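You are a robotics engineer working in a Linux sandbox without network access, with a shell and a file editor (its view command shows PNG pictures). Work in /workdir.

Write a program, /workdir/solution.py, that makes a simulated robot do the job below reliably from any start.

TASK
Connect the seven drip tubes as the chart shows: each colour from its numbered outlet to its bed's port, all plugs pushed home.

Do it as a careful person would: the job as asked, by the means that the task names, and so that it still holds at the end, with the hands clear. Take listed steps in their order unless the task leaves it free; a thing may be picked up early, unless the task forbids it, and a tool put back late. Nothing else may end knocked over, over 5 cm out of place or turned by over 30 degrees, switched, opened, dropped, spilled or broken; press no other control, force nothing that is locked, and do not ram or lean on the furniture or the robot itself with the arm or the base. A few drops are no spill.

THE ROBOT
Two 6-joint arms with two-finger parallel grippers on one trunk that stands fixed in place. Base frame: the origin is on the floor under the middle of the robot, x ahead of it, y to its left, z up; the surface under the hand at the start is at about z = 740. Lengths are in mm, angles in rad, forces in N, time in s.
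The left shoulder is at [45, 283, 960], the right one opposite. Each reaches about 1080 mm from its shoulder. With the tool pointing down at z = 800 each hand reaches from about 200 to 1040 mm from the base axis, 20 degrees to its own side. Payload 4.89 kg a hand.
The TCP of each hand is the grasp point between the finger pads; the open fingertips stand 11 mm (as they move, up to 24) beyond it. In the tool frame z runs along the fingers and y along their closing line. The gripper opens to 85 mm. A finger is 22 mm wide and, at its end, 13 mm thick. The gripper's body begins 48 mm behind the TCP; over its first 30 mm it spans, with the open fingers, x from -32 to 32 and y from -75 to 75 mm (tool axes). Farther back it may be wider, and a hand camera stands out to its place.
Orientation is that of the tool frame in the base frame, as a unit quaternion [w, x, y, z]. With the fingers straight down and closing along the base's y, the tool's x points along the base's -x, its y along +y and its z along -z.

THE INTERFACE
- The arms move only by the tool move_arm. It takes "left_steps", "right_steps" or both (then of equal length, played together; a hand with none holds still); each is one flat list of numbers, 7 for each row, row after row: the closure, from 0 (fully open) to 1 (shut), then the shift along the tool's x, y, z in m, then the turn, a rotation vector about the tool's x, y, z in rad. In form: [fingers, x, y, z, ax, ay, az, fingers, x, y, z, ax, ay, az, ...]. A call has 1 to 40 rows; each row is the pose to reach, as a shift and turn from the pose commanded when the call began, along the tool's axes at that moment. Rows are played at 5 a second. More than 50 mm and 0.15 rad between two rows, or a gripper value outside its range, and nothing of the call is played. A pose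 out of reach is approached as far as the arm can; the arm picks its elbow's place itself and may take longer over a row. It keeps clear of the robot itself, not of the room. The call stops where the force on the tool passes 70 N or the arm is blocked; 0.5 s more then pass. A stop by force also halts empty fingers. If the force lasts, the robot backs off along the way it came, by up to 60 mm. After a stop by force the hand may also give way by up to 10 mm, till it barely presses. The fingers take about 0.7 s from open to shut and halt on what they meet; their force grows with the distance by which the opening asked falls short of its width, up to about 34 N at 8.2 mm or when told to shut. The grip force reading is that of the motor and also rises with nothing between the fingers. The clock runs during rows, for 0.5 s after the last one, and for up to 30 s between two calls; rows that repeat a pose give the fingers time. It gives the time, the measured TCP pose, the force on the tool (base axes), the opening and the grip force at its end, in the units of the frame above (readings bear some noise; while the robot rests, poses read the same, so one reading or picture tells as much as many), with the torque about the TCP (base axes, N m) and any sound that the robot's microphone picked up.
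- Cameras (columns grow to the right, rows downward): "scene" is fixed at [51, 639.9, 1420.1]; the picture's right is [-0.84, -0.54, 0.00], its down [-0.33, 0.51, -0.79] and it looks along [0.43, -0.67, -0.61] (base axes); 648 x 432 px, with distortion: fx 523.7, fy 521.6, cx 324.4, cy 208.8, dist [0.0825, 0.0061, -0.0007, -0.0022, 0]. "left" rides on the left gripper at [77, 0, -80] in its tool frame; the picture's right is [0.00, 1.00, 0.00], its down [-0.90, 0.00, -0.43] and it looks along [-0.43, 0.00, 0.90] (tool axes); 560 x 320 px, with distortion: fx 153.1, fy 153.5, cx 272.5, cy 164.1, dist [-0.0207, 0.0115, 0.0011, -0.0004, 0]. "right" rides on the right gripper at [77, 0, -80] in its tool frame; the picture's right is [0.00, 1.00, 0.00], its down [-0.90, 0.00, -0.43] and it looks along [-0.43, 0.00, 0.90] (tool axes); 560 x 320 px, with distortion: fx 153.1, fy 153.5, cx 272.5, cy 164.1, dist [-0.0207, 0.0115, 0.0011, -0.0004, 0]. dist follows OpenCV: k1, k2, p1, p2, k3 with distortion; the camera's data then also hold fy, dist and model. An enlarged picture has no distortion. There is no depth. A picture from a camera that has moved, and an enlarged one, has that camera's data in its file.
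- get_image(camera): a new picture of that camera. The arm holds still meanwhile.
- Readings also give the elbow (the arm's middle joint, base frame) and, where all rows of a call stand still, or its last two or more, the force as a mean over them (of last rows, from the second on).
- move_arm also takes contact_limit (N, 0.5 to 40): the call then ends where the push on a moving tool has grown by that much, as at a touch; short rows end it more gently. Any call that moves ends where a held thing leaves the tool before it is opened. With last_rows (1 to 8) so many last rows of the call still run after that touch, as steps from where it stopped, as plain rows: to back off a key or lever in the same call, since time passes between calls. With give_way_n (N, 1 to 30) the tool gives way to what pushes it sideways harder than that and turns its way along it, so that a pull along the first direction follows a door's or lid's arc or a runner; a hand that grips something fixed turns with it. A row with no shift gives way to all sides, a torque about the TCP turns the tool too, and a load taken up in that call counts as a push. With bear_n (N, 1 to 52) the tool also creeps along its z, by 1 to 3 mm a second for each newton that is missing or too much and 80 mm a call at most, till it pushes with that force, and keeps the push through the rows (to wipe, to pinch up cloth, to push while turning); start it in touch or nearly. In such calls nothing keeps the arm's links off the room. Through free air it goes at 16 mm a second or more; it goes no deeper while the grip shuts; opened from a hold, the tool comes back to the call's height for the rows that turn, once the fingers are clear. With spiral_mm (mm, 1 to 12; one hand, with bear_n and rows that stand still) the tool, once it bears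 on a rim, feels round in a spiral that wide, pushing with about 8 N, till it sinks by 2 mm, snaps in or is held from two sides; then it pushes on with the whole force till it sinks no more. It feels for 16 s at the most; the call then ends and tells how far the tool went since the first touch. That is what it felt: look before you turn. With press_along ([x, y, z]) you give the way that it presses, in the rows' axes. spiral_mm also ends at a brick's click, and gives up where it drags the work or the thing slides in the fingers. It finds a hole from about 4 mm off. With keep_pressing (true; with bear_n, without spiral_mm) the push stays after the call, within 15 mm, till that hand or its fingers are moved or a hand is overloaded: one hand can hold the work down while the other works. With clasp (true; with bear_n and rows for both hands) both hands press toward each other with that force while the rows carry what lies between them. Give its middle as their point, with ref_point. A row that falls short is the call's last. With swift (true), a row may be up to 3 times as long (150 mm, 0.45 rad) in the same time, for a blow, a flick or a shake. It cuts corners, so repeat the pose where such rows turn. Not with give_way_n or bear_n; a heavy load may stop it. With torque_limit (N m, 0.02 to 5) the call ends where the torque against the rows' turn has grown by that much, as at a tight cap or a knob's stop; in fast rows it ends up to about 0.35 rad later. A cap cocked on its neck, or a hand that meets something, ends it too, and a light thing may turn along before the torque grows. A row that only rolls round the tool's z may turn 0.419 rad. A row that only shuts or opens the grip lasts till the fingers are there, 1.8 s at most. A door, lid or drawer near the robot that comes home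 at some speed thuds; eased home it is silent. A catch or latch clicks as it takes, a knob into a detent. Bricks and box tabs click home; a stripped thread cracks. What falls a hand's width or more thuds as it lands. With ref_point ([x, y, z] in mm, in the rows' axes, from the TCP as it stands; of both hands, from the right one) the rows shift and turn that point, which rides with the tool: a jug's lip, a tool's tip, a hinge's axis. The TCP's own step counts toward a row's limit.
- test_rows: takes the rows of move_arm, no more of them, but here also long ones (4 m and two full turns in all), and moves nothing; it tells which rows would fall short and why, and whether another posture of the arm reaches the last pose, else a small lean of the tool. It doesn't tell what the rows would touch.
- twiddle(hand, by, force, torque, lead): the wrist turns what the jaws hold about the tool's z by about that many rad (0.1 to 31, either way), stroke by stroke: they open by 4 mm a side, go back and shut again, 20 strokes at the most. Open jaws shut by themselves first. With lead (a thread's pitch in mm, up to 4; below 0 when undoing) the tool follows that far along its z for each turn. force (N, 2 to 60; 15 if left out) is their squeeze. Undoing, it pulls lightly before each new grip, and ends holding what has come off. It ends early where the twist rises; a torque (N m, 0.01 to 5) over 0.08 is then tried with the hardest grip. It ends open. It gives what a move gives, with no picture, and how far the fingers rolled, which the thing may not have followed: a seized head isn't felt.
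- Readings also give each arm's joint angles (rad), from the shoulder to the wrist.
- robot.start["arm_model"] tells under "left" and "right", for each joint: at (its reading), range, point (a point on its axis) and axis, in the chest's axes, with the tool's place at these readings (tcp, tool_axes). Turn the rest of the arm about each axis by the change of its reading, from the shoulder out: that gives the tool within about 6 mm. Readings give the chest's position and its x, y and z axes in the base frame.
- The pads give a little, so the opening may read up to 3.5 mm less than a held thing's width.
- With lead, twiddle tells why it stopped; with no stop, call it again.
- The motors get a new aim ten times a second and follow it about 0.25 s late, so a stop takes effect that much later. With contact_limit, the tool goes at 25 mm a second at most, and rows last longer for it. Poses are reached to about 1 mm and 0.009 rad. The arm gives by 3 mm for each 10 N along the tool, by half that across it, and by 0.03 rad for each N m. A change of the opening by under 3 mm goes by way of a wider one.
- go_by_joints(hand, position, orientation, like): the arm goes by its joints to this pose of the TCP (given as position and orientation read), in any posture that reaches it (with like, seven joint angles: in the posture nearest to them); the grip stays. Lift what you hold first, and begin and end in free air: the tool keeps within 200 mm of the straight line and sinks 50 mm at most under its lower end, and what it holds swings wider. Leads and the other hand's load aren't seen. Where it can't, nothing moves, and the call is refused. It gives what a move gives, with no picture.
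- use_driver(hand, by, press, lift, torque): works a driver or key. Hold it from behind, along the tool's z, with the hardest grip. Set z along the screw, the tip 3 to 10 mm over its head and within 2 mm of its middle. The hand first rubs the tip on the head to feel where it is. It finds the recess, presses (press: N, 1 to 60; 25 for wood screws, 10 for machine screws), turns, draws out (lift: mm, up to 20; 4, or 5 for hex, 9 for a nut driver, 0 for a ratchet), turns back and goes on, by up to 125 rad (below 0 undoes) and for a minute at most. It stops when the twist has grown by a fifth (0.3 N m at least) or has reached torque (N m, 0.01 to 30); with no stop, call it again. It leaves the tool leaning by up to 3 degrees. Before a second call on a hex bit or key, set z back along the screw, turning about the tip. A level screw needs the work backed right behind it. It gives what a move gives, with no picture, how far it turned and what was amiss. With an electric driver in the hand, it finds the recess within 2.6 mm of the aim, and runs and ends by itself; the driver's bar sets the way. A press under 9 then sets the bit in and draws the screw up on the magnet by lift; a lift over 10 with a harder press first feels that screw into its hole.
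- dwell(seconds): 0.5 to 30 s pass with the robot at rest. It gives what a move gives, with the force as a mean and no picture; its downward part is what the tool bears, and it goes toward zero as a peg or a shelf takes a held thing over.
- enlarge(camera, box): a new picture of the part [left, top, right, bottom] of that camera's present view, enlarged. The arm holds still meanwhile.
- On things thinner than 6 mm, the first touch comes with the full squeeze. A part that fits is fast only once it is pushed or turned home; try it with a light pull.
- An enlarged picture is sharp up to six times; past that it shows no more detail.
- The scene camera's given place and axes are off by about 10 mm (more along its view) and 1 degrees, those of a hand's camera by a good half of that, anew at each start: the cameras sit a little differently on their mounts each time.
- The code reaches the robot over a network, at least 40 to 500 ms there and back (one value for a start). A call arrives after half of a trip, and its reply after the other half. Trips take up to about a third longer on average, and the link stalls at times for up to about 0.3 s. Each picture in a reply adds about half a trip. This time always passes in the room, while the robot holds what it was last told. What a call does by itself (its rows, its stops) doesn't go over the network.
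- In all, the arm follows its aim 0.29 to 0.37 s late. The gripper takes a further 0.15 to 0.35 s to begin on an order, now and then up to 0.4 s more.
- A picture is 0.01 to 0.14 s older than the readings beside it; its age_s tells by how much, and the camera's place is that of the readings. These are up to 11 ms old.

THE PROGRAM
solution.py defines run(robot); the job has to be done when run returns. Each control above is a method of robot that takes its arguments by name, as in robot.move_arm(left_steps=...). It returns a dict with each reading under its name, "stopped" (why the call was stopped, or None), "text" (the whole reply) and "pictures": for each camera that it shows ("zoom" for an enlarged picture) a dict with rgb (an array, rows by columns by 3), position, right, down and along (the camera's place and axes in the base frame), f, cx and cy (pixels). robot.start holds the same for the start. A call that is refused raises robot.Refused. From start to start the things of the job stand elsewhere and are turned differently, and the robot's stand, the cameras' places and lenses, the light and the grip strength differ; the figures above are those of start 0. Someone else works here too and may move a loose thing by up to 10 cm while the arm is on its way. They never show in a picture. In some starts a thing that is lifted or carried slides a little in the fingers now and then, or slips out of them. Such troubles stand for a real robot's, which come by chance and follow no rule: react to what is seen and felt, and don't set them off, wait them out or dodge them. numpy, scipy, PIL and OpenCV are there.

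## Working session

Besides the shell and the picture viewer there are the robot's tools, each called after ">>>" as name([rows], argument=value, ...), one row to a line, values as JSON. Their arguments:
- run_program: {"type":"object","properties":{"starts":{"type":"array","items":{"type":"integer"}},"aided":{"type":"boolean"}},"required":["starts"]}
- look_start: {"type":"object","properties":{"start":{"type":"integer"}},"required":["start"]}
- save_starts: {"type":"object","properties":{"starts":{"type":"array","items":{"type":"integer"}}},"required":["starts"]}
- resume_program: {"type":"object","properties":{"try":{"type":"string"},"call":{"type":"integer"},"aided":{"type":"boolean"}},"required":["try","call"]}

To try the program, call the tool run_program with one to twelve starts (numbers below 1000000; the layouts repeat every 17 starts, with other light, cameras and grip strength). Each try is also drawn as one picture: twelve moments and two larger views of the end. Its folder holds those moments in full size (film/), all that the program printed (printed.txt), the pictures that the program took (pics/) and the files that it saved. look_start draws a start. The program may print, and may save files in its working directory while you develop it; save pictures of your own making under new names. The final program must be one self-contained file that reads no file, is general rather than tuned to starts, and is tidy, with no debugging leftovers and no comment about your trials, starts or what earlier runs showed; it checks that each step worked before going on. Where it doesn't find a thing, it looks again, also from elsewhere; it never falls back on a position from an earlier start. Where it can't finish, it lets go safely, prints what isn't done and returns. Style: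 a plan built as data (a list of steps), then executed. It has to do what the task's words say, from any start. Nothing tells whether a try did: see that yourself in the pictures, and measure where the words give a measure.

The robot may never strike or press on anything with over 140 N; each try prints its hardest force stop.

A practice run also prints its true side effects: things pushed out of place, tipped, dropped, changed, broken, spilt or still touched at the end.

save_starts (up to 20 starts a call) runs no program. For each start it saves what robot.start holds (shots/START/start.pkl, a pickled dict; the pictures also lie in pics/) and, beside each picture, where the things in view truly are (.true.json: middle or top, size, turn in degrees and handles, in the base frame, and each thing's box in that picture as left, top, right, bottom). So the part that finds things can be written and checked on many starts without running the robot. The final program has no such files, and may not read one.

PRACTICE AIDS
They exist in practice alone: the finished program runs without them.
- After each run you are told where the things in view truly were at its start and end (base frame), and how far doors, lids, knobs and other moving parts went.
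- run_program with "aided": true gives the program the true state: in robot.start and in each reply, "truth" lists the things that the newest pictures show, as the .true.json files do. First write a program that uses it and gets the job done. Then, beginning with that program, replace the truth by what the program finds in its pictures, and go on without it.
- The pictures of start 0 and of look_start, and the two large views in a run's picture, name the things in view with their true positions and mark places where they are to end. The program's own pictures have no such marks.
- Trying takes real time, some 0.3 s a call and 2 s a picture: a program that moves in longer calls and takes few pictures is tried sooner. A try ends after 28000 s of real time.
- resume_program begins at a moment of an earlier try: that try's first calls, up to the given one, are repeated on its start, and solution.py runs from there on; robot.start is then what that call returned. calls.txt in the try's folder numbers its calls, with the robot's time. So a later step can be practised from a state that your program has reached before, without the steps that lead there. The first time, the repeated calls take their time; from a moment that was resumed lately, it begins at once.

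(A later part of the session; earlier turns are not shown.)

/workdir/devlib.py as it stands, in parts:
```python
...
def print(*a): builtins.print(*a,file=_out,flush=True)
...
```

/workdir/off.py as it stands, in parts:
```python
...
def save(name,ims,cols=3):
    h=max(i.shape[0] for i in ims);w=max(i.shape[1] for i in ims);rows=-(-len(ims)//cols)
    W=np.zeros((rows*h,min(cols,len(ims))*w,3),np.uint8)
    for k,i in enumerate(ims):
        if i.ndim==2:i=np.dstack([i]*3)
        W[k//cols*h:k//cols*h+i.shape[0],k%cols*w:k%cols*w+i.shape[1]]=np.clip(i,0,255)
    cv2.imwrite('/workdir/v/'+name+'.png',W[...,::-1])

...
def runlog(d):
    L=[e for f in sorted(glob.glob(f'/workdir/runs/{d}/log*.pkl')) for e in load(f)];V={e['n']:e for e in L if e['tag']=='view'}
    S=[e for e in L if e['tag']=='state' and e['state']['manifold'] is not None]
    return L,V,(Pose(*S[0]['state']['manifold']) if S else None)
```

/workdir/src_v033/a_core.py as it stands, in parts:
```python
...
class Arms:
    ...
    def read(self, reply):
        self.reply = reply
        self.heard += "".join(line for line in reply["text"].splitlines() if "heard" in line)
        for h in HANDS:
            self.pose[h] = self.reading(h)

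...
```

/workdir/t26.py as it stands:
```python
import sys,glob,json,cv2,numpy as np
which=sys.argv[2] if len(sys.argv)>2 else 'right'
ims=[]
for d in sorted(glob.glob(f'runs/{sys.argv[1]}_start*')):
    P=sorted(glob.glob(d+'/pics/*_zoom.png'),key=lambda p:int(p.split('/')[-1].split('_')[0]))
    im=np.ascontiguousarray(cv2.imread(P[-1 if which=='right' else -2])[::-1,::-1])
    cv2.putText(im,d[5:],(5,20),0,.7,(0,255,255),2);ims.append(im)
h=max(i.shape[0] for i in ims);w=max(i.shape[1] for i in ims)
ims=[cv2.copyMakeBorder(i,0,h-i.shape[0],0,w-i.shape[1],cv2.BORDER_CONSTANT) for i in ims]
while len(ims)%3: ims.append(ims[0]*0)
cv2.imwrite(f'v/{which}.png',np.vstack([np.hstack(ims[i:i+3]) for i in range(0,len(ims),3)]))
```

View /workdir/v/right.png

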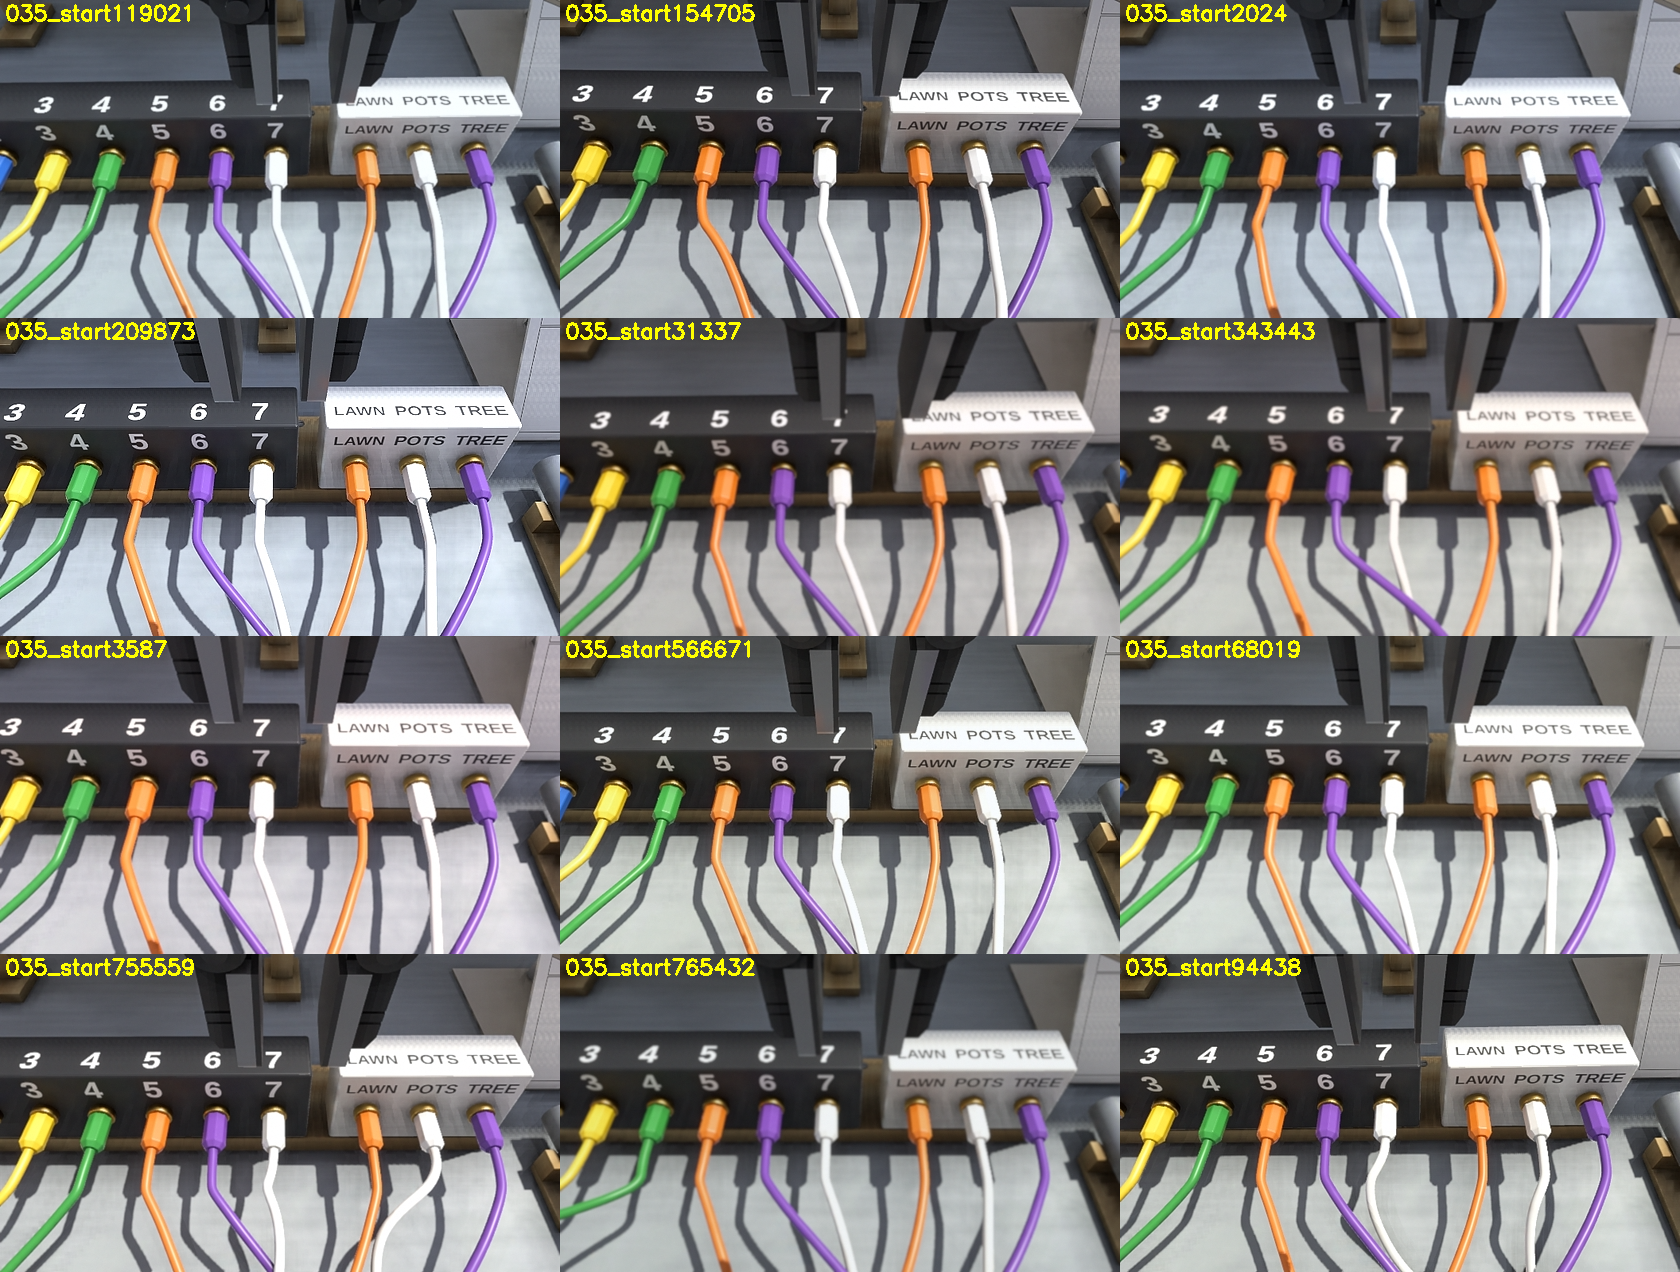

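>>> run_program(starts=[5011,60023,128876,221015,999990,306000,408003,476007,612009,714010,816005,918001])

```text
start 5011: the program ran to its end; ended at 1167 s after 510 calls; force stops 0; side effects: none; picture: runs/036_start5011/film.png
truly, at the start (base frame, mm): red drip tube middle [463.0, 47.0, 744.0]; red plug middle [561.0, 20.0, 747.0], turned -91.0 degrees; red plug middle [563.0, 68.0, 747.0], turned -92.0 degrees; blue drip tube middle [451.0, -45.0, 744.0]; blue plug middle [534.0, -104.0, 747.0], turned -112.0 degrees; blue plug middle [552.0, -59.0, 747.0], turned -112.0 degrees; yellow drip tube middle [271.0, 155.0, 744.0]; yellow plug middle [372.0, 170.0, 747.0], turned -68.0 degrees; yellow plug middle [354.0, 215.0, 747.0], turned -68.0 degrees; green drip tube middle [424.0, 145.0, 744.0]; green plug middle [508.0, 111.0, 747.0], turned -116.0 degrees; green plug middle [529.0, 154.0, 747.0], turned -116.0 degrees; orange drip tube middle [470.0, -321.0, 751.0]; orange plug middle [550.0, -259.0, 747.0], turned -65.0 degrees; orange plug middle [570.0, -302.0, 747.0], turned -65.0 degrees; purple drip tube middle [369.0, -298.0, 744.0]
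truly, at the end (base frame, mm): red drip tube middle [491.0, 113.0, 777.0]; red plug middle [583.0, 40.0, 790.0], turned -90.0 degrees; red plug middle [583.0, 185.0, 790.0], turned -89.0 degrees; blue drip tube middle [503.0, 112.0, 786.0]; blue plug middle [583.0, 0.0, 790.0], turned -90.0 degrees; blue plug middle [583.0, 224.0, 790.0], turned -88.0 degrees; yellow drip tube middle [495.0, 52.0, 791.0]; yellow plug middle [583.0, -40.0, 790.0], turned -90.0 degrees; yellow plug middle [583.0, 145.0, 790.0], turned -89.0 degrees; green drip tube middle [498.0, 20.0, 792.0]; green plug middle [583.0, 105.0, 790.0], turned 91.0 degrees; green plug middle [583.0, -80.0, 790.0], turned 90.0 degrees; orange drip tube middle [491.0, -193.0, 781.0]; orange plug middle [583.0, -265.0, 790.0], turned 89.0 degrees; orange plug middle [583.0, -120.0, 790.0], turned 90.0 degrees; purple drip tube middle [495.0, -253.0, 789.0]

start 60023: the program ran to its end; ended at 1120 s after 528 calls; force stops 0; side effects: none; picture: runs/036_start60023/film.png
truly, at the start (base frame, mm): red drip tube middle [463.0, 47.0, 744.0]; red plug middle [561.0, 20.0, 747.0], turned -91.0 degrees; red plug middle [563.0, 68.0, 747.0], turned -92.0 degrees; blue drip tube middle [451.0, -45.0, 744.0]; blue plug middle [534.0, -104.0, 747.0], turned -112.0 degrees; blue plug middle [552.0, -59.0, 747.0], turned -112.0 degrees; yellow drip tube middle [271.0, 155.0, 744.0]; yellow plug middle [372.0, 170.0, 747.0], turned -68.0 degrees; yellow plug middle [354.0, 215.0, 747.0], turned -68.0 degrees; green drip tube middle [424.0, 145.0, 744.0]; green plug middle [508.0, 111.0, 747.0], turned -116.0 degrees; green plug middle [529.0, 154.0, 747.0], turned -116.0 degrees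; orange drip tube middle [470.0, -321.0, 751.0]; orange plug middle [550.0, -259.0, 747.0], turned -65.0 degrees; orange plug middle [570.0, -302.0, 747.0], turned -65.0 degrees; purple drip tube middle [369.0, -298.0, 744.0]
truly, at the end (base frame, mm): red drip tube middle [491.0, 114.0, 778.0]; red plug middle [583.0, 40.0, 790.0], turned -90.0 degrees; red plug middle [583.0, 185.0, 790.0], turned -89.0 degrees; blue drip tube middle [503.0, 112.0, 788.0]; blue plug middle [583.0, 0.0, 790.0], turned -91.0 degrees; blue plug middle [583.0, 224.0, 790.0], turned -88.0 degrees; yellow drip tube middle [495.0, 52.0, 796.0]; yellow plug middle [583.0, 145.0, 790.0], turned 91.0 degrees; yellow plug middle [583.0, -40.0, 790.0], turned 90.0 degrees; green drip tube middle [498.0, 21.0, 794.0]; green plug middle [583.0, 105.0, 790.0], turned 91.0 degrees; green plug middle [583.0, -80.0, 790.0], turned 89.0 degrees; orange drip tube middle [492.0, -194.0, 778.0]; orange plug middle [583.0, -265.0, 790.0], turned 89.0 degrees; orange plug middle [583.0, -120.0, 790.0], turned 90.0 degrees; purple drip tube middle [495.0, -252.0, 785.0]
take_plug: stopped in row 8 (right hand): the held thing left the tool; the commanded pose is now the measured one

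start 128876: the program ran to its end; ended at 1033 s after 494 calls; force stops 0; side effects: none; picture: runs/036_start128876/film.png
truly, at the start (base frame, mm): red drip tube middle [752.0, 159.0, 744.0]; red plug middle [852.0, 138.0, 747.0], turned -88.0 degrees; red plug middle [851.0, 186.0, 747.0], turned -88.0 degrees; blue drip tube middle [740.0, 61.0, 750.0]; blue plug middle [832.0, 27.0, 747.0], turned -104.0 degrees; blue plug middle [844.0, 73.0, 747.0], turned -104.0 degrees; yellow drip tube middle [584.0, 191.0, 744.0]; yellow plug middle [681.0, 224.0, 747.0], turned -58.0 degrees; yellow plug middle [655.0, 264.0, 747.0], turned -58.0 degrees; green drip tube middle [671.0, 38.0, 744.0]; green plug middle [772.0, 56.0, 747.0], turned -66.0 degrees; green plug middle [752.0, 100.0, 747.0], turned -66.0 degrees; orange drip tube middle [704.0, -183.0, 744.0]; orange plug middle [805.0, -166.0, 747.0], turned -94.0 degrees; orange plug middle [801.0, -214.0, 747.0], turned -94.0 degrees; purple drip tube middle [768.0, -227.0, 745.0]
truly, at the end (base frame, mm): red drip tube middle [791.0, 164.0, 778.0]; red plug middle [883.0, 90.0, 790.0], turned -90.0 degrees; red plug middle [883.0, 235.0, 790.0], turned -89.0 degrees; blue drip tube middle [803.0, 164.0, 786.0]; blue plug middle [883.0, 275.0, 790.0], turned 92.0 degrees; blue plug middle [883.0, 50.0, 790.0], turned 89.0 degrees; yellow drip tube middle [795.0, 103.0, 788.0]; yellow plug middle [883.0, 10.0, 790.0], turned -90.0 degrees; yellow plug middle [883.0, 195.0, 790.0], turned -89.0 degrees; green drip tube middle [795.0, 64.0, 783.0]; green plug middle [883.0, -30.0, 790.0], turned -91.0 degrees; green plug middle [883.0, 155.0, 790.0], turned -89.0 degrees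; orange drip tube middle [790.0, -144.0, 779.0]; orange plug middle [883.0, -70.0, 790.0], turned -90.0 degrees; orange plug middle [883.0, -215.0, 790.0], turned -91.0 degrees; purple drip tube middle [796.0, -200.0, 780.0]

start 221015: the program ran to its end; ended at 993 s after 494 calls; force stops 0; side effects: none; picture: runs/036_start221015/film.png
truly, at the start (base frame, mm): red drip tube middle [501.0, 221.0, 744.0]; red plug middle [598.0, 253.0, 747.0], turned -58.0 degrees; red plug middle [573.0, 294.0, 747.0], turned -58.0 degrees; blue drip tube middle [494.0, -16.0, 744.0]; blue plug middle [595.0, -9.0, 747.0], turned -72.0 degrees; blue plug middle [581.0, 37.0, 747.0], turned -72.0 degrees; yellow drip tube middle [366.0, 263.0, 744.0]; yellow plug middle [468.0, 256.0, 747.0], turned -80.0 degrees; yellow plug middle [460.0, 303.0, 747.0], turned -80.0 degrees; green drip tube middle [499.0, 98.0, 744.0]; green plug middle [601.0, 91.0, 747.0], turned -80.0 degrees; green plug middle [593.0, 138.0, 747.0], turned -80.0 degrees; orange drip tube middle [422.0, -198.0, 744.0]; orange plug middle [521.0, -174.0, 747.0], turned -90.0 degrees; orange plug middle [521.0, -222.0, 747.0], turned -90.0 degrees; purple drip tube middle [483.0, -268.0, 744.0]
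truly, at the end (base frame, mm): red drip tube middle [540.0, 162.0, 781.0]; red plug middle [633.0, 235.0, 790.0], turned 92.0 degrees; red plug middle [633.0, 90.0, 790.0], turned 90.0 degrees; blue drip tube middle [553.0, 163.0, 789.0]; blue plug middle [633.0, 51.0, 790.0], turned -91.0 degrees; blue plug middle [633.0, 275.0, 790.0], turned -88.0 degrees; yellow drip tube middle [545.0, 103.0, 793.0]; yellow plug middle [633.0, 195.0, 790.0], turned 91.0 degrees; yellow plug middle [633.0, 10.0, 790.0], turned 90.0 degrees; green drip tube middle [545.0, 63.0, 785.0]; green plug middle [633.0, 155.0, 790.0], turned 91.0 degrees; green plug middle [633.0, -30.0, 790.0], turned 89.0 degrees; orange drip tube middle [540.0, -143.0, 784.0]; orange plug middle [633.0, -214.0, 790.0], turned 89.0 degrees; orange plug middle [634.0, -70.0, 790.0], turned 90.0 degrees; purple drip tube middle [545.0, -204.0, 790.0]

start 999990: the program ran to its end; ended at 1134 s after 493 calls; force stops 0; side effects: none; picture: runs/036_start999990/film.png
truly, at the start (base frame, mm): red drip tube middle [752.0, 159.0, 744.0]; red plug middle [852.0, 139.0, 747.0], turned -88.0 degrees; red plug middle [851.0, 187.0, 747.0], turned -88.0 degrees; blue drip tube middle [740.0, 61.0, 750.0]; blue plug middle [832.0, 27.0, 747.0], turned -104.0 degrees; blue plug middle [844.0, 74.0, 747.0], turned -104.0 degrees; yellow drip tube middle [584.0, 192.0, 744.0]; yellow plug middle [681.0, 224.0, 747.0], turned -58.0 degrees; yellow plug middle [655.0, 265.0, 747.0], turned -58.0 degrees; green drip tube middle [671.0, 39.0, 744.0]; green plug middle [772.0, 57.0, 747.0], turned -66.0 degrees; green plug middle [752.0, 101.0, 747.0], turned -66.0 degrees; orange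 drip tube middle [704.0, -183.0, 744.0]; orange plug middle [805.0, -166.0, 747.0], turned -94.0 degrees; orange plug middle [802.0, -214.0, 747.0], turned -94.0 degrees; purple drip tube middle [768.0, -227.0, 745.0]
truly, at the end (base frame, mm): red drip tube middle [790.0, 165.0, 779.0]; red plug middle [883.0, 90.0, 790.0], turned -90.0 degrees; red plug middle [883.0, 235.0, 790.0], turned -89.0 degrees; blue drip tube middle [803.0, 165.0, 787.0]; blue plug middle [883.0, 275.0, 790.0], turned 92.0 degrees; blue plug middle [883.0, 51.0, 790.0], turned 89.0 degrees; yellow drip tube middle [795.0, 103.0, 791.0]; yellow plug middle [883.0, 195.0, 790.0], turned 91.0 degrees; yellow plug middle [883.0, 10.0, 790.0], turned 90.0 degrees; green drip tube middle [795.0, 64.0, 783.0]; green plug middle [883.0, -29.0, 790.0], turned -90.0 degrees; green plug middle [883.0, 155.0, 790.0], turned -89.0 degrees; orange drip tube middle [791.0, -143.0, 781.0]; orange plug middle [884.0, -215.0, 790.0], turned 89.0 degrees; orange plug middle [884.0, -70.0, 790.0], turned 90.0 degrees; purple drip tube middle [796.0, -200.0, 779.0]

start 306000: the program ran to its end; ended at 1196 s after 500 calls; force stops 0; side effects: none; picture: runs/036_start306000/film.png
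truly, at the start (base frame, mm): red drip tube middle [416.0, 104.0, 744.0]; red plug middle [517.0, 88.0, 747.0], turned -85.0 degrees; red plug middle [513.0, 136.0, 747.0], turned -85.0 degrees; blue drip tube middle [385.0, -27.0, 744.0]; blue plug middle [489.0, -44.0, 747.0], turned -85.0 degrees; blue plug middle [474.0, 27.0, 747.0], turned -74.0 degrees; yellow drip tube middle [390.0, 308.0, 744.0]; yellow plug middle [488.0, 294.0, 747.0], turned -91.0 degrees; yellow plug middle [489.0, 342.0, 747.0], turned -91.0 degrees; green drip tube middle [391.0, 175.0, 744.0]; green plug middle [493.0, 184.0, 747.0], turned -71.0 degrees; green plug middle [478.0, 229.0, 747.0], turned -72.0 degrees; orange drip tube middle [268.0, -189.0, 744.0]; orange plug middle [369.0, -176.0, 747.0], turned -96.0 degrees; orange plug middle [364.0, -223.0, 747.0], turned -96.0 degrees; purple drip tube middle [405.0, -137.0, 744.0]
truly, at the end (base frame, mm): red drip tube middle [440.0, 162.0, 782.0]; red plug middle [533.0, 235.0, 790.0], turned 91.0 degrees; red plug middle [533.0, 90.0, 790.0], turned 90.0 degrees; blue drip tube middle [453.0, 163.0, 791.0]; blue plug middle [533.0, 50.0, 790.0], turned -91.0 degrees; blue plug middle [533.0, 275.0, 790.0], turned -88.0 degrees; yellow drip tube middle [445.0, 105.0, 790.0]; yellow plug middle [533.0, 195.0, 790.0], turned 91.0 degrees; yellow plug middle [533.0, 10.0, 790.0], turned 89.0 degrees; green drip tube middle [445.0, 64.0, 782.0]; green plug middle [533.0, -30.0, 790.0], turned -91.0 degrees; green plug middle [533.0, 155.0, 790.0], turned -89.0 degrees; orange drip tube middle [440.0, -143.0, 789.0]; orange plug middle [533.0, -215.0, 790.0], turned 89.0 degrees; orange plug middle [533.0, -70.0, 790.0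], turned 90.0 degrees; purple drip tube middle [446.0, -204.0, 781.0]

start 408003: the program ran to its end; ended at 1195 s after 514 calls; force stops 0; side effects: none; picture: runs/036_start408003/film.png
truly, at the start (base frame, mm): red drip tube middle [450.0, 127.0, 744.0]; red plug middle [530.0, 58.0, 747.0], turned -102.0 degrees; red plug middle [539.0, 105.0, 747.0], turned -101.0 degrees; blue drip tube middle [336.0, 32.0, 744.0]; blue plug middle [408.0, -43.0, 752.0], turned -122.0 degrees; blue plug middle [437.0, 13.0, 747.0], turned -116.0 degrees; yellow drip tube middle [388.0, 259.0, 744.0]; yellow plug middle [480.0, 216.0, 747.0], turned -101.0 degrees; yellow plug middle [490.0, 263.0, 747.0], turned -101.0 degrees; green drip tube middle [450.0, 250.0, 755.0]; green plug middle [401.0, 167.0, 752.0], turned -41.0 degrees; green plug middle [424.0, 158.0, 753.0], turned -7.0 degrees; orange drip tube middle [471.0, -193.0, 744.0]; orange plug middle [535.0, -114.0, 747.0], turned -53.0 degrees; orange plug middle [563.0, -152.0, 747.0], turned -52.0 degrees; purple drip tube middle [364.0, -245.0, 745.0]
truly, at the end (base frame, mm): red drip tube middle [493.0, 174.0, 789.0]; red plug middle [583.0, 90.0, 790.0], turned -90.0 degrees; red plug middle [583.0, 235.0, 790.0], turned -87.0 degrees; blue drip tube middle [504.0, 162.0, 799.0]; blue plug middle [583.0, 275.0, 790.0], turned 91.0 degrees; blue plug middle [583.0, 50.0, 790.0], turned 90.0 degrees; yellow drip tube middle [495.0, 104.0, 785.0]; yellow plug middle [583.0, 10.0, 790.0], turned -91.0 degrees; yellow plug middle [583.0, 195.0, 790.0], turned -89.0 degrees; green drip tube middle [496.0, 64.0, 778.0]; green plug middle [583.0, -30.0, 790.0], turned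 -91.0 degrees; green plug middle [583.0, 155.0, 790.0], turned -89.0 degrees; orange drip tube middle [490.0, -142.0, 779.0]; orange plug middle [583.0, -70.0, 790.0], turned -90.0 degrees; orange plug middle [583.0, -214.0, 790.0], turned -92.0 degrees; purple drip tube middle [496.0, -203.0, 780.0]

start 476007: the program ran to its end; ended at 1483 s after 622 calls; force stops 0; side effects: none; picture: runs/036_start476007/film.png
truly, at the start (base frame, mm): red drip tube middle [474.0, 198.0, 751.0]; red plug middle [554.0, 136.0, 747.0], turned -113.0 degrees; red plug middle [573.0, 180.0, 747.0], turned -113.0 degrees; blue drip tube middle [444.0, 5.0, 744.0]; blue plug middle [545.0, 10.0, 747.0], turned -74.0 degrees; blue plug middle [532.0, 56.0, 747.0], turned -74.0 degrees; yellow drip tube middle [322.0, 210.0, 744.0]; yellow plug middle [423.0, 225.0, 747.0], turned -68.0 degrees; yellow plug middle [405.0, 269.0, 747.0], turned -68.0 degrees; green drip tube middle [393.0, 181.0, 744.0]; green plug middle [467.0, 153.0, 747.0], turned -125.0 degrees; green plug middle [495.0, 192.0, 747.0], turned -125.0 degrees; orange drip tube middle [475.0, -207.0, 750.0]; orange plug middle [567.0, -248.0, 747.0], turned -127.0 degrees; orange plug middle [538.0, -286.0, 748.0], turned -127.0 degrees; purple drip tube middle [370.0, -323.0, 744.0]
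truly, at the end (base frame, mm): red drip tube middle [490.0, 165.0, 780.0]; red plug middle [583.0, 90.0, 790.0], turned -90.0 degrees; red plug middle [583.0, 235.0, 790.0], turned -89.0 degrees; blue drip tube middle [503.0, 163.0, 787.0]; blue plug middle [583.0, 50.0, 790.0], turned -92.0 degrees; blue plug middle [583.0, 274.0, 790.0], turned -88.0 degrees; yellow drip tube middle [495.0, 103.0, 789.0]; yellow plug middle [583.0, 195.0, 790.0], turned 91.0 degrees; yellow plug middle [583.0, 10.0, 790.0], turned 89.0 degrees; green drip tube middle [497.0, 73.0, 791.0]; green plug middle [583.0, 155.0, 790.0], turned 91.0 degrees; green plug middle [583.0, -30.0, 790.0], turned 90.0 degrees; orange drip tube middle [490.0, -144.0, 781.0]; orange plug middle [583.0, -70.0, 790.0], turned -90.0 degrees; orange plug middle [583.0, -215.0, 790.0], turned -91.0 degrees; purple drip tube middle [495.0, -202.0, 792.0]
take_plug: no green plug was seen dangling
take_plug: no green plug was seen dangling
take_plug: no green plug was seen dangling

start 612009: the program ran to its end; ended at 1194 s after 516 calls; force stops 0; side effects: none; picture: runs/036_start612009/film.png
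truly, at the start (base frame, mm): red drip tube middle [560.0, 311.0, 744.0]; red plug middle [651.0, 351.0, 747.0], turned -58.0 degrees; red plug middle [626.0, 392.0, 747.0], turned -58.0 degrees; blue drip tube middle [557.0, -6.0, 750.0]; blue plug middle [659.0, -6.0, 748.0], turned -77.0 degrees; blue plug middle [648.0, 39.0, 748.0], turned -77.0 degrees; yellow drip tube middle [417.0, 379.0, 744.0]; yellow plug middle [499.0, 319.0, 747.0], turned -112.0 degrees; yellow plug middle [518.0, 363.0, 747.0], turned -113.0 degrees; green drip tube middle [508.0, 140.0, 744.0]; green plug middle [600.0, 184.0, 747.0], turned -51.0 degrees; green plug middle [569.0, 221.0, 747.0], turned -51.0 degrees; orange drip tube middle [389.0, -91.0, 745.0]; orange plug middle [486.0, -61.0, 750.0], turned -86.0 degrees; orange plug middle [489.0, -100.0, 747.0], turned -82.0 degrees; purple drip tube middle [496.0, -55.0, 748.0]
truly, at the end (base frame, mm): red drip tube middle [590.0, 265.0, 783.0]; red plug middle [683.0, 335.0, 790.0], turned 91.0 degrees; red plug middle [683.0, 190.0, 790.0], turned 90.0 degrees; blue drip tube middle [603.0, 263.0, 794.0]; blue plug middle [683.0, 375.0, 790.0], turned 92.0 degrees; blue plug middle [683.0, 150.0, 790.0], turned 89.0 degrees; yellow drip tube middle [595.0, 202.0, 790.0]; yellow plug middle [683.0, 295.0, 790.0], turned 91.0 degrees; yellow plug middle [683.0, 110.0, 790.0], turned 90.0 degrees; green drip tube middle [595.0, 164.0, 783.0]; green plug middle [683.0, 70.0, 790.0], turned -91.0 degrees; green plug middle [683.0, 255.0, 790.0], turned -89.0 degrees; orange drip tube middle [590.0, -42.0, 794.0]; orange plug middle [683.0, -115.0, 790.0], turned 89.0 degrees; orange plug middle [683.0, 30.0, 790.0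], turned 90.0 degrees; purple drip tube middle [599.0, -99.0, 795.0]

start 714010: the program ran to its end; ended at 1115 s after 494 calls; force stops 0; side effects: none; picture: runs/036_start714010/film.png
truly, at the start (base frame, mm): red drip tube middle [408.0, 244.0, 744.0]; red plug middle [509.0, 257.0, 747.0], turned -69.0 degrees; red plug middle [492.0, 302.0, 747.0], turned -69.0 degrees; blue drip tube middle [510.0, 223.0, 744.0]; blue plug middle [595.0, 199.0, 747.0], turned -112.0 degrees; blue plug middle [613.0, 244.0, 747.0], turned -112.0 degrees; yellow drip tube middle [482.0, 389.0, 744.0]; yellow plug middle [583.0, 401.0, 747.0], turned -70.0 degrees; yellow plug middle [567.0, 446.0, 747.0], turned -70.0 degrees; green drip tube middle [499.0, 43.0, 754.0]; green plug middle [599.0, 54.0, 748.0], turned -69.0 degrees; green plug middle [582.0, 98.0, 748.0], turned -71.0 degrees; orange drip tube middle [496.0, -10.0, 744.0]; orange plug middle [596.0, -5.0, 747.0], turned -101.0 degrees; orange plug middle [591.0, -45.0, 747.0], turned -97.0 degrees; purple drip tube middle [452.0, -152.0, 744.0]
truly, at the end (base frame, mm): red drip tube middle [540.0, 263.0, 798.0]; red plug middle [633.0, 335.0, 790.0], turned 91.0 degrees; red plug middle [633.0, 190.0, 790.0], turned 90.0 degrees; blue drip tube middle [554.0, 267.0, 791.0]; blue plug middle [633.0, 375.0, 790.0], turned 92.0 degrees; blue plug middle [633.0, 151.0, 790.0], turned 89.0 degrees; yellow drip tube middle [545.0, 202.0, 792.0]; yellow plug middle [633.0, 295.0, 790.0], turned 92.0 degrees; yellow plug middle [633.0, 110.0, 790.0], turned 90.0 degrees; green drip tube middle [545.0, 163.0, 789.0]; green plug middle [633.0, 70.0, 790.0], turned -90.0 degrees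; green plug middle [633.0, 255.0, 790.0], turned -89.0 degrees; orange drip tube middle [540.0, -43.0, 788.0]; orange plug middle [633.0, 30.0, 790.0], turned -90.0 degrees; orange plug middle [633.0, -114.0, 790.0], turned -91.0 degrees; purple drip tube middle [546.0, -103.0, 778.0]

start 816005: the program ran to its end; ended at 1042 s after 510 calls; force stops 0; side effects: none; picture: runs/036_start816005/film.png
truly, at the start (base frame, mm): red drip tube middle [510.0, 278.0, 744.0]; red plug middle [610.0, 257.0, 747.0], turned -88.0 degrees; red plug middle [609.0, 305.0, 747.0], turned -88.0 degrees; blue drip tube middle [482.0, 115.0, 750.0]; blue plug middle [553.0, 51.0, 748.0], turned 39.0 degrees; blue plug middle [571.0, 75.0, 748.0], turned 73.0 degrees; yellow drip tube middle [546.0, 378.0, 744.0]; yellow plug middle [640.0, 383.0, 747.0], turned -87.0 degrees; yellow plug middle [638.0, 431.0, 747.0], turned -87.0 degrees; green drip tube middle [483.0, 120.0, 746.0]; green plug middle [581.0, 163.0, 747.0], turned -51.0 degrees; green plug middle [523.0, 218.0, 748.0], turned -38.0 degrees; orange drip tube middle [521.0, -133.0, 747.0]; orange plug middle [585.0, -52.0, 747.0], turned -56.0 degrees; orange plug middle [611.0, -92.0, 747.0], turned -56.0 degrees; purple drip tube middle [475.0, -231.0, 744.0]
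truly, at the end (base frame, mm): red drip tube middle [540.0, 214.0, 780.0]; red plug middle [633.0, 140.0, 790.0], turned -90.0 degrees; red plug middle [633.0, 285.0, 790.0], turned -89.0 degrees; blue drip tube middle [553.0, 212.0, 794.0]; blue plug middle [633.0, 325.0, 790.0], turned 92.0 degrees; blue plug middle [633.0, 100.0, 790.0], turned 89.0 degrees; yellow drip tube middle [546.0, 158.0, 789.0]; yellow plug middle [633.0, 245.0, 790.0], turned 92.0 degrees; yellow plug middle [633.0, 60.0, 790.0], turned 89.0 degrees; green drip tube middle [545.0, 112.0, 793.0]; green plug middle [633.0, 205.0, 790.0], turned 91.0 degrees; green plug middle [633.0, 20.0, 790.0], turned 89.0 degrees; orange drip tube middle [541.0, -98.0, 781.0]; orange plug middle [633.0, -20.0, 790.0], turned -90.0 degrees; orange plug middle [633.0, -165.0, 790.0], turned -91.0 degrees; purple drip tube middle [545.0, -152.0, 789.0]
take_plug: stopped in row 9 (left hand): the held thing left the tool; the commanded pose is now the measured one

start 918001: the program ran to its end; ended at 1017 s after 494 calls; force stops 0; side effects: none; picture: runs/036_start918001/film.png
truly, at the start (base frame, mm): red drip tube middle [576.0, 54.0, 746.0]; red plug middle [676.0, 61.0, 747.0], turned -73.0 degrees; red plug middle [662.0, 107.0, 748.0], turned -73.0 degrees; blue drip tube middle [567.0, -105.0, 746.0]; blue plug middle [667.0, -134.0, 747.0], turned -82.0 degrees; blue plug middle [660.0, -86.0, 747.0], turned -83.0 degrees; yellow drip tube middle [540.0, 223.0, 744.0]; yellow plug middle [641.0, 239.0, 747.0], turned -67.0 degrees; yellow plug middle [622.0, 283.0, 747.0], turned -67.0 degrees; green drip tube middle [541.0, -12.0, 744.0]; green plug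 middle [642.0, 10.0, 747.0], turned -60.0 degrees; green plug middle [618.0, 51.0, 747.0], turned -60.0 degrees; orange drip tube middle [564.0, -269.0, 747.0]; orange plug middle [655.0, -249.0, 747.0], turned -93.0 degrees; orange plug middle [653.0, -297.0, 747.0], turned -93.0 degrees; purple drip tube middle [414.0, -229.0, 744.0]
truly, at the end (base frame, mm): red drip tube middle [591.0, 163.0, 775.0]; red plug middle [683.0, 90.0, 790.0], turned -90.0 degrees; red plug middle [683.0, 235.0, 790.0], turned -89.0 degrees; blue drip tube middle [605.0, 169.0, 785.0]; blue plug middle [683.0, 50.0, 790.0], turned -91.0 degrees; blue plug middle [683.0, 274.0, 790.0], turned -88.0 degrees; yellow drip tube middle [595.0, 104.0, 787.0]; yellow plug middle [683.0, 10.0, 790.0], turned -91.0 degrees; yellow plug middle [683.0, 195.0, 790.0], turned -89.0 degrees; green drip tube middle [595.0, 65.0, 781.0]; green plug middle [683.0, -30.0, 790.0], turned -91.0 degrees; green plug middle [683.0, 155.0, 790.0], turned -88.0 degrees; orange drip tube middle [594.0, -148.0, 786.0]; orange plug middle [683.0, -215.0, 790.0], turned 89.0 degrees; orange plug middle [683.0, -70.0, 790.0], turned 90.0 degrees; purple drip tube middle [595.0, -202.0, 790.0]
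```

```bash
cd /workdir && python -c "
for s in (5011, 60023, 128876, 221015, 999990, 306000, 408003, 476007, 612009, 714010, 816005, 918001): print(s,s%17)"
```

```text
5011 13
60023 13
128876 16
221015 15
999990 16
306000 0
408003 3
476007 7
612009 9
714010 10
816005 5
918001 1
```

```bash
cd /workdir && python t26.py 036 right; python - <<'E'
import glob,cv2,numpy as np
for d in ('036_start476007','035_start765432','035_start94438'):
    print(d, sorted(p.split('/')[-1] for p in glob.glob(f'runs/{d}/film/*')))
    L=open(f'runs/{d}/calls.txt').read().splitlines()
    print([l for l in L if 'dwell' in l])
E
```

```text
036_start476007 ['00_0s.png', '01_52s.png', '02_104s.png', '03_177s.png', '04_254s.png', '05_361s.png', '06_498s.png', '07_692s.png', '08_916s.png', '09_1134s.png', '10_1333s.png', '11_1483s.png']
['46 97.4 s dwell', '60 131.4 s dwell', '112 254.0 s dwell', '126 291.0 s dwell', '178 416.8 s dwell', '192 450.2 s dwell', '244 571.9 s dwell', '258 606.2 s dwell', '310 727.0 s dwell', '324 762.1 s dwell', '376 884.5 s dwell', '396 932.9 s dwell', '425 1002.9 s dwell', '454 1074.4 s dwell', '504 1212.0 s dwell', '518 1246.8 s dwell', '570 1369.5 s dwell', '584 1404.6 s dwell']
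035_start765432 ['00_0s.png', '01_48s.png', '02_98s.png', '03_168s.png', '04_244s.png', '05_347s.png', '06_496s.png', '07_683s.png', '08_891s.png', '09_1103s.png', '10_1300s.png', '11_1452s.png']
['46 91.6 s dwell', '60 124.9 s dwell', '112 243.7 s dwell', '126 277.2 s dwell', '178 395.9 s dwell', '192 429.0 s dwell', '253 565.2 s dwell', '267 596.4 s dwell', '319 712.2 s dwell', '333 744.5 s dwell', '385 859.8 s dwell', '399 894.0 s dwell', '428 955.2 s dwell', '457 1015.1 s dwell', '507 1146.7 s dwell', '521 1180.6 s dwell', '574 1299.4 s dwell', '588 1334.0 s dwell', '601 1365.0 s dwell']
035_start94438 ['00_0s.png', '01_43s.png', '02_91s.png', '03_159s.png', '04_237s.png', '05_337s.png', '06_421s.png', '07_586s.png', '08_819s.png', '09_1015s.png', '10_1194s.png', '11_1342s.png']
['46 85.6 s dwell', '72 142.6 s dwell', '124 256.7 s dwell', '138 287.6 s dwell', '190 399.1 s dwell', '204 430.7 s dwell', '256 539.6 s dwell', '270 570.0 s dwell', '322 683.8 s dwell', '336 713.8 s dwell', '388 818.6 s dwell', '402 850.1 s dwell', '431 905.1 s dwell', '460 960.7 s dwell', '510 1088.4 s dwell', '524 1119.6 s dwell', '585 1243.9 s dwell', '599 1274.2 s dwell']
```

View /workdir/v/right.png

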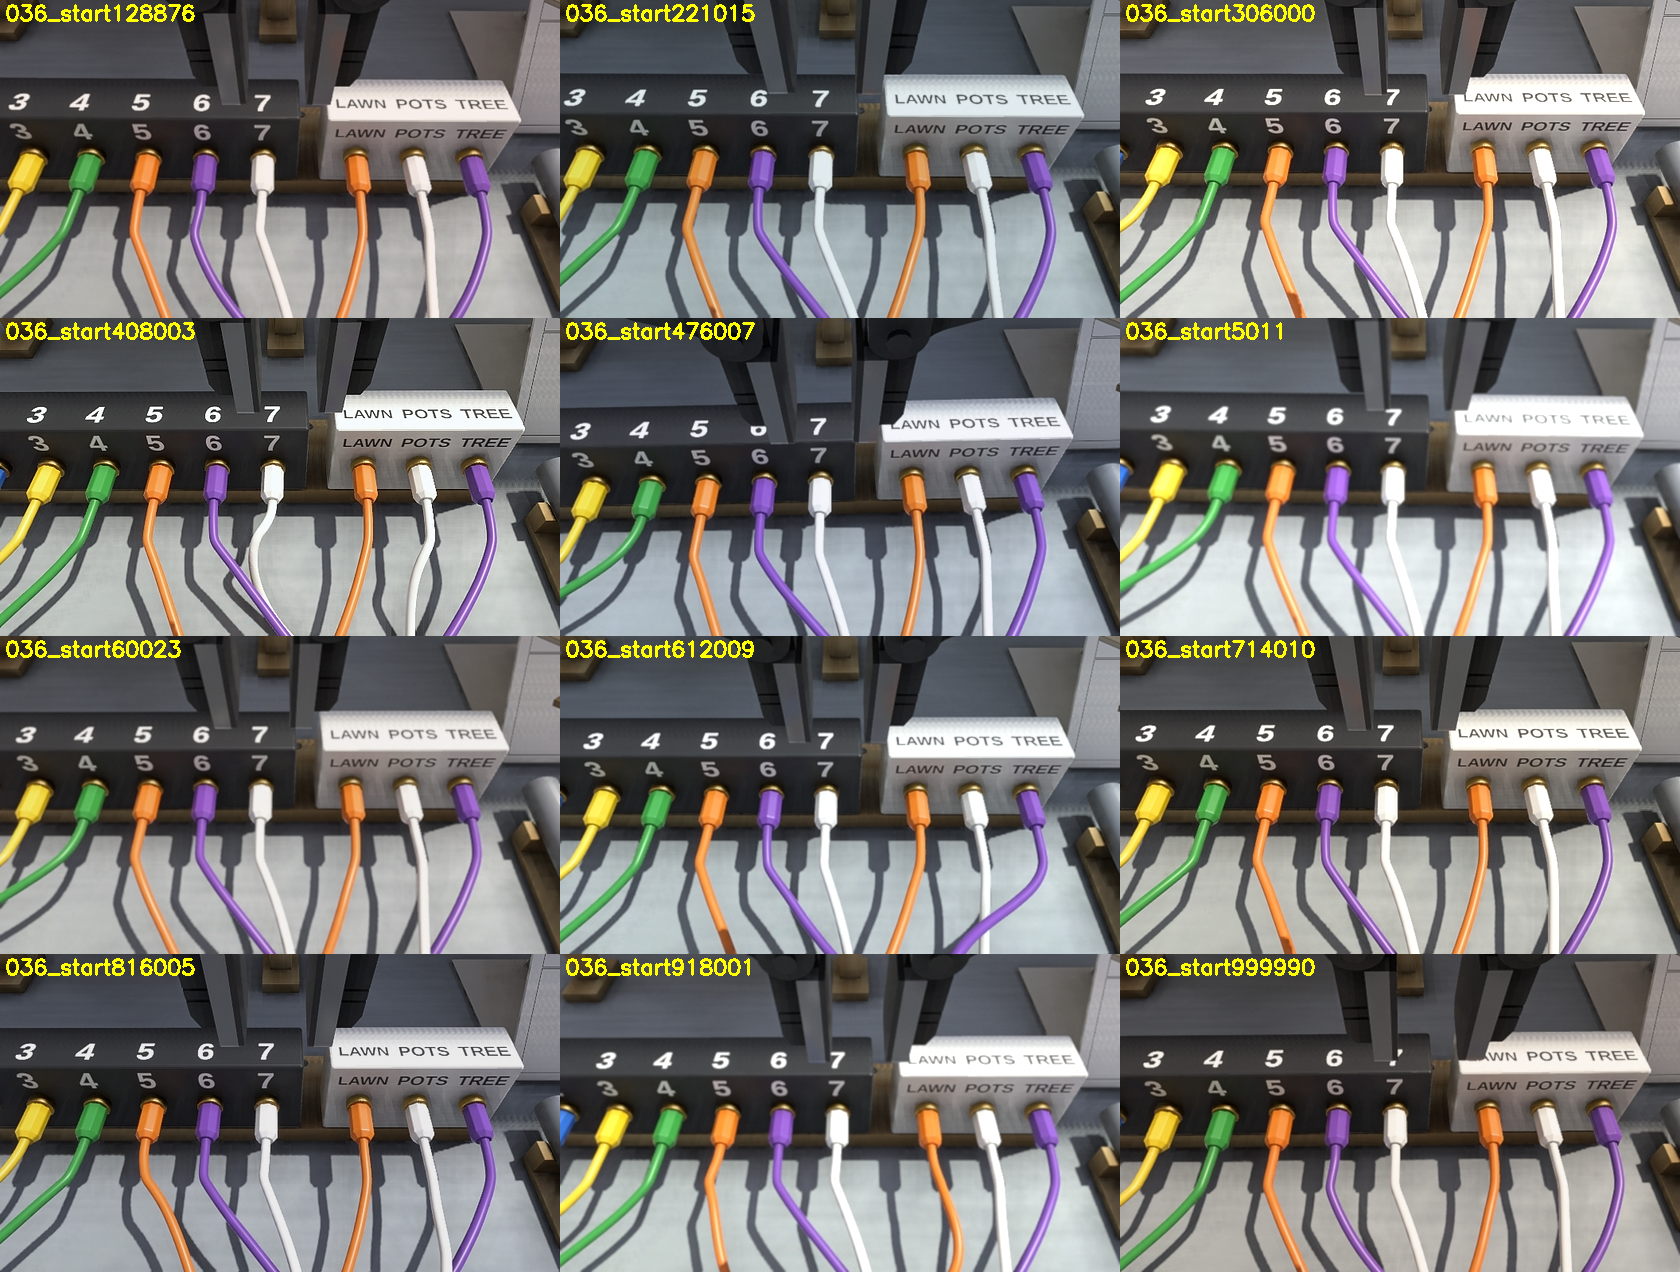

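```bash
cd /workdir && python - <<'E'
from off import *
import cv2
L,V,m=runlog('034_start85007')
ims=[]
for n in (134,137,138,139,140,178):
    im=np.ascontiguousarray(V[n]['v']['rgb']);cv2.putText(im,f'85007:{n}',(5,20),0,.7,(255,255,0),2);ims.append(im)
for p in ('036_start476007/film/08_916s.png','035_start94438/film/08_819s.png','035_start765432/film/08_891s.png'):
    im=cv2.resize(cv2.imread('runs/'+p)[...,::-1],(560,320));cv2.putText(im,p[4:],(5,20),0,.6,(255,255,0),2);ims.append(im)
save('a',ims,3)
E
```

```text
(no output)
```

View /workdir/v/a.png

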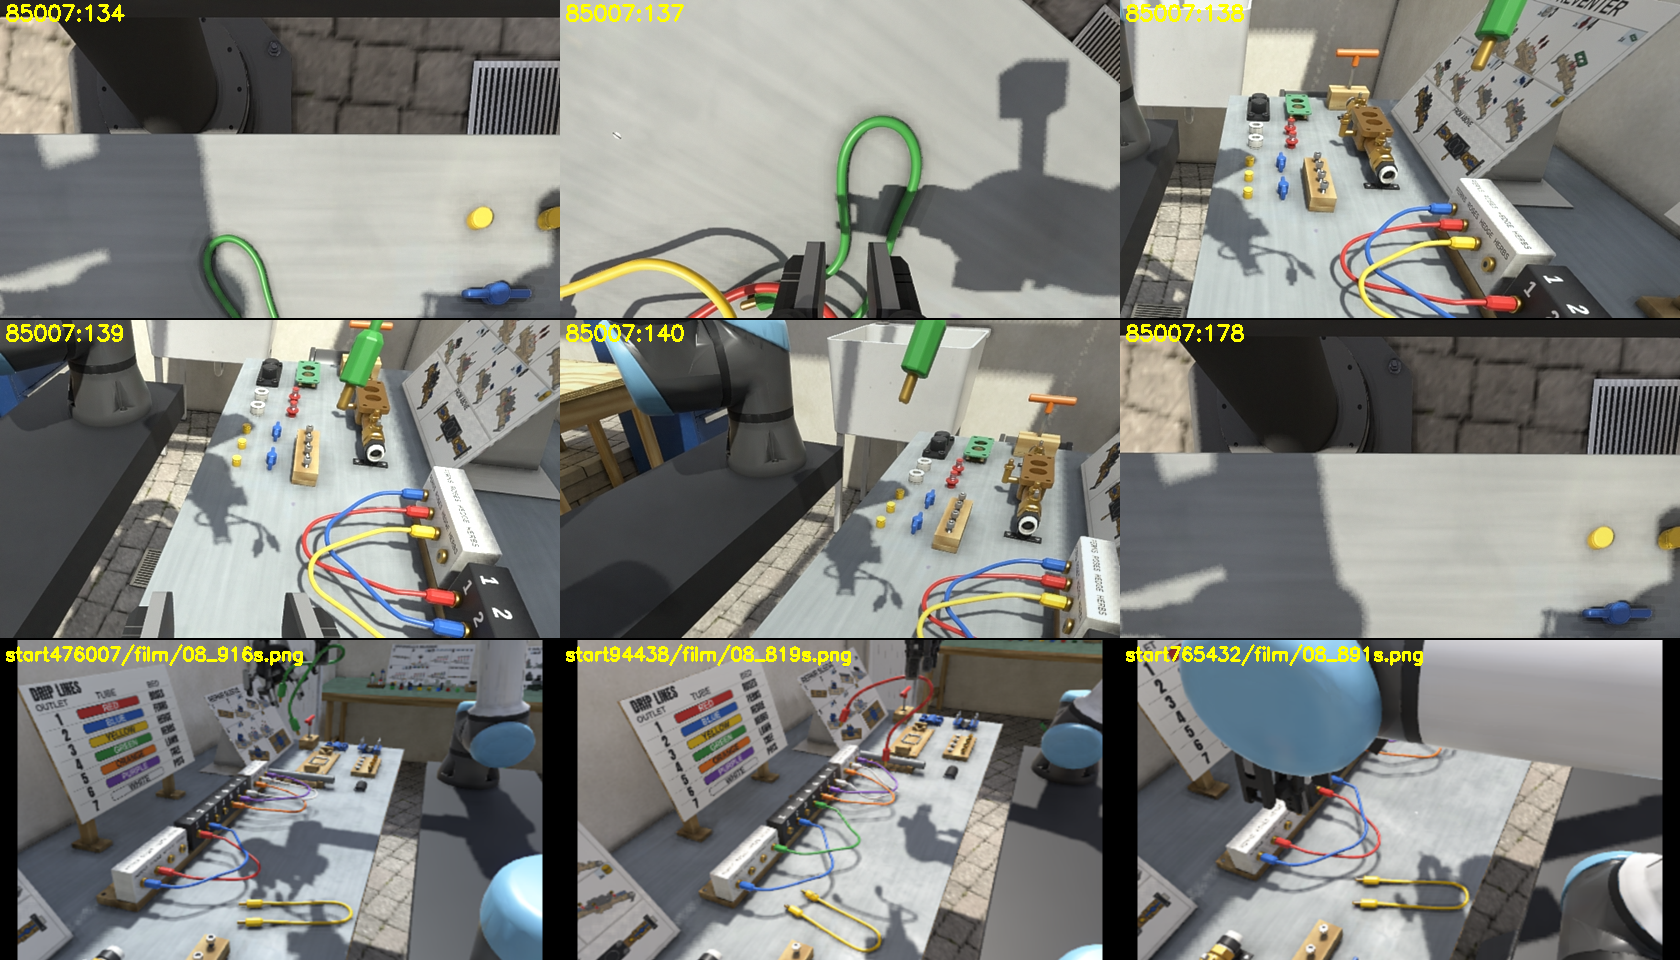

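>>> run_program(starts=[34012,136014,663012,884014,255002,391004,442006,527008,782011,952015,187007,595003])

```text
start 34012: the simulator could not run this start; take another

start 136014: the simulator could not run this start; take another

start 663012: the simulator could not run this start; take another

start 884014: the simulator could not run this start; take another

start 255002: the simulator could not run this start; take another

start 391004: the simulator could not run this start; take another

start 442006: the simulator could not run this start; take another

start 527008: the simulator could not run this start; take another

start 782011: the simulator could not run this start; take another

start 952015: the simulator could not run this start; take another

start 187007: the simulator could not run this start; take another

start 595003: the simulator could not run this start; take another
```

```bash
cd /workdir && cmp solution.py final_035.py && echo "solution unchanged"; df -h /workdir /tmp; du -sh runs; ls runs | tail -5; ls -d runs/037* 2>/dev/null; free -g
```

```text
solution unchanged
Filesystem      Size  Used Avail Use% Mounted on
/dev/vda        252G   10G   72G  13% /
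/dev/vda        252G   10G   72G  13% /
8.3G	runs
036_start612009
036_start714010
036_start816005
036_start918001
036_start999990
               total        used        free      shared  buff/cache   available
Mem:               3           0           3           0           0           3
Swap:              0           0           0
```

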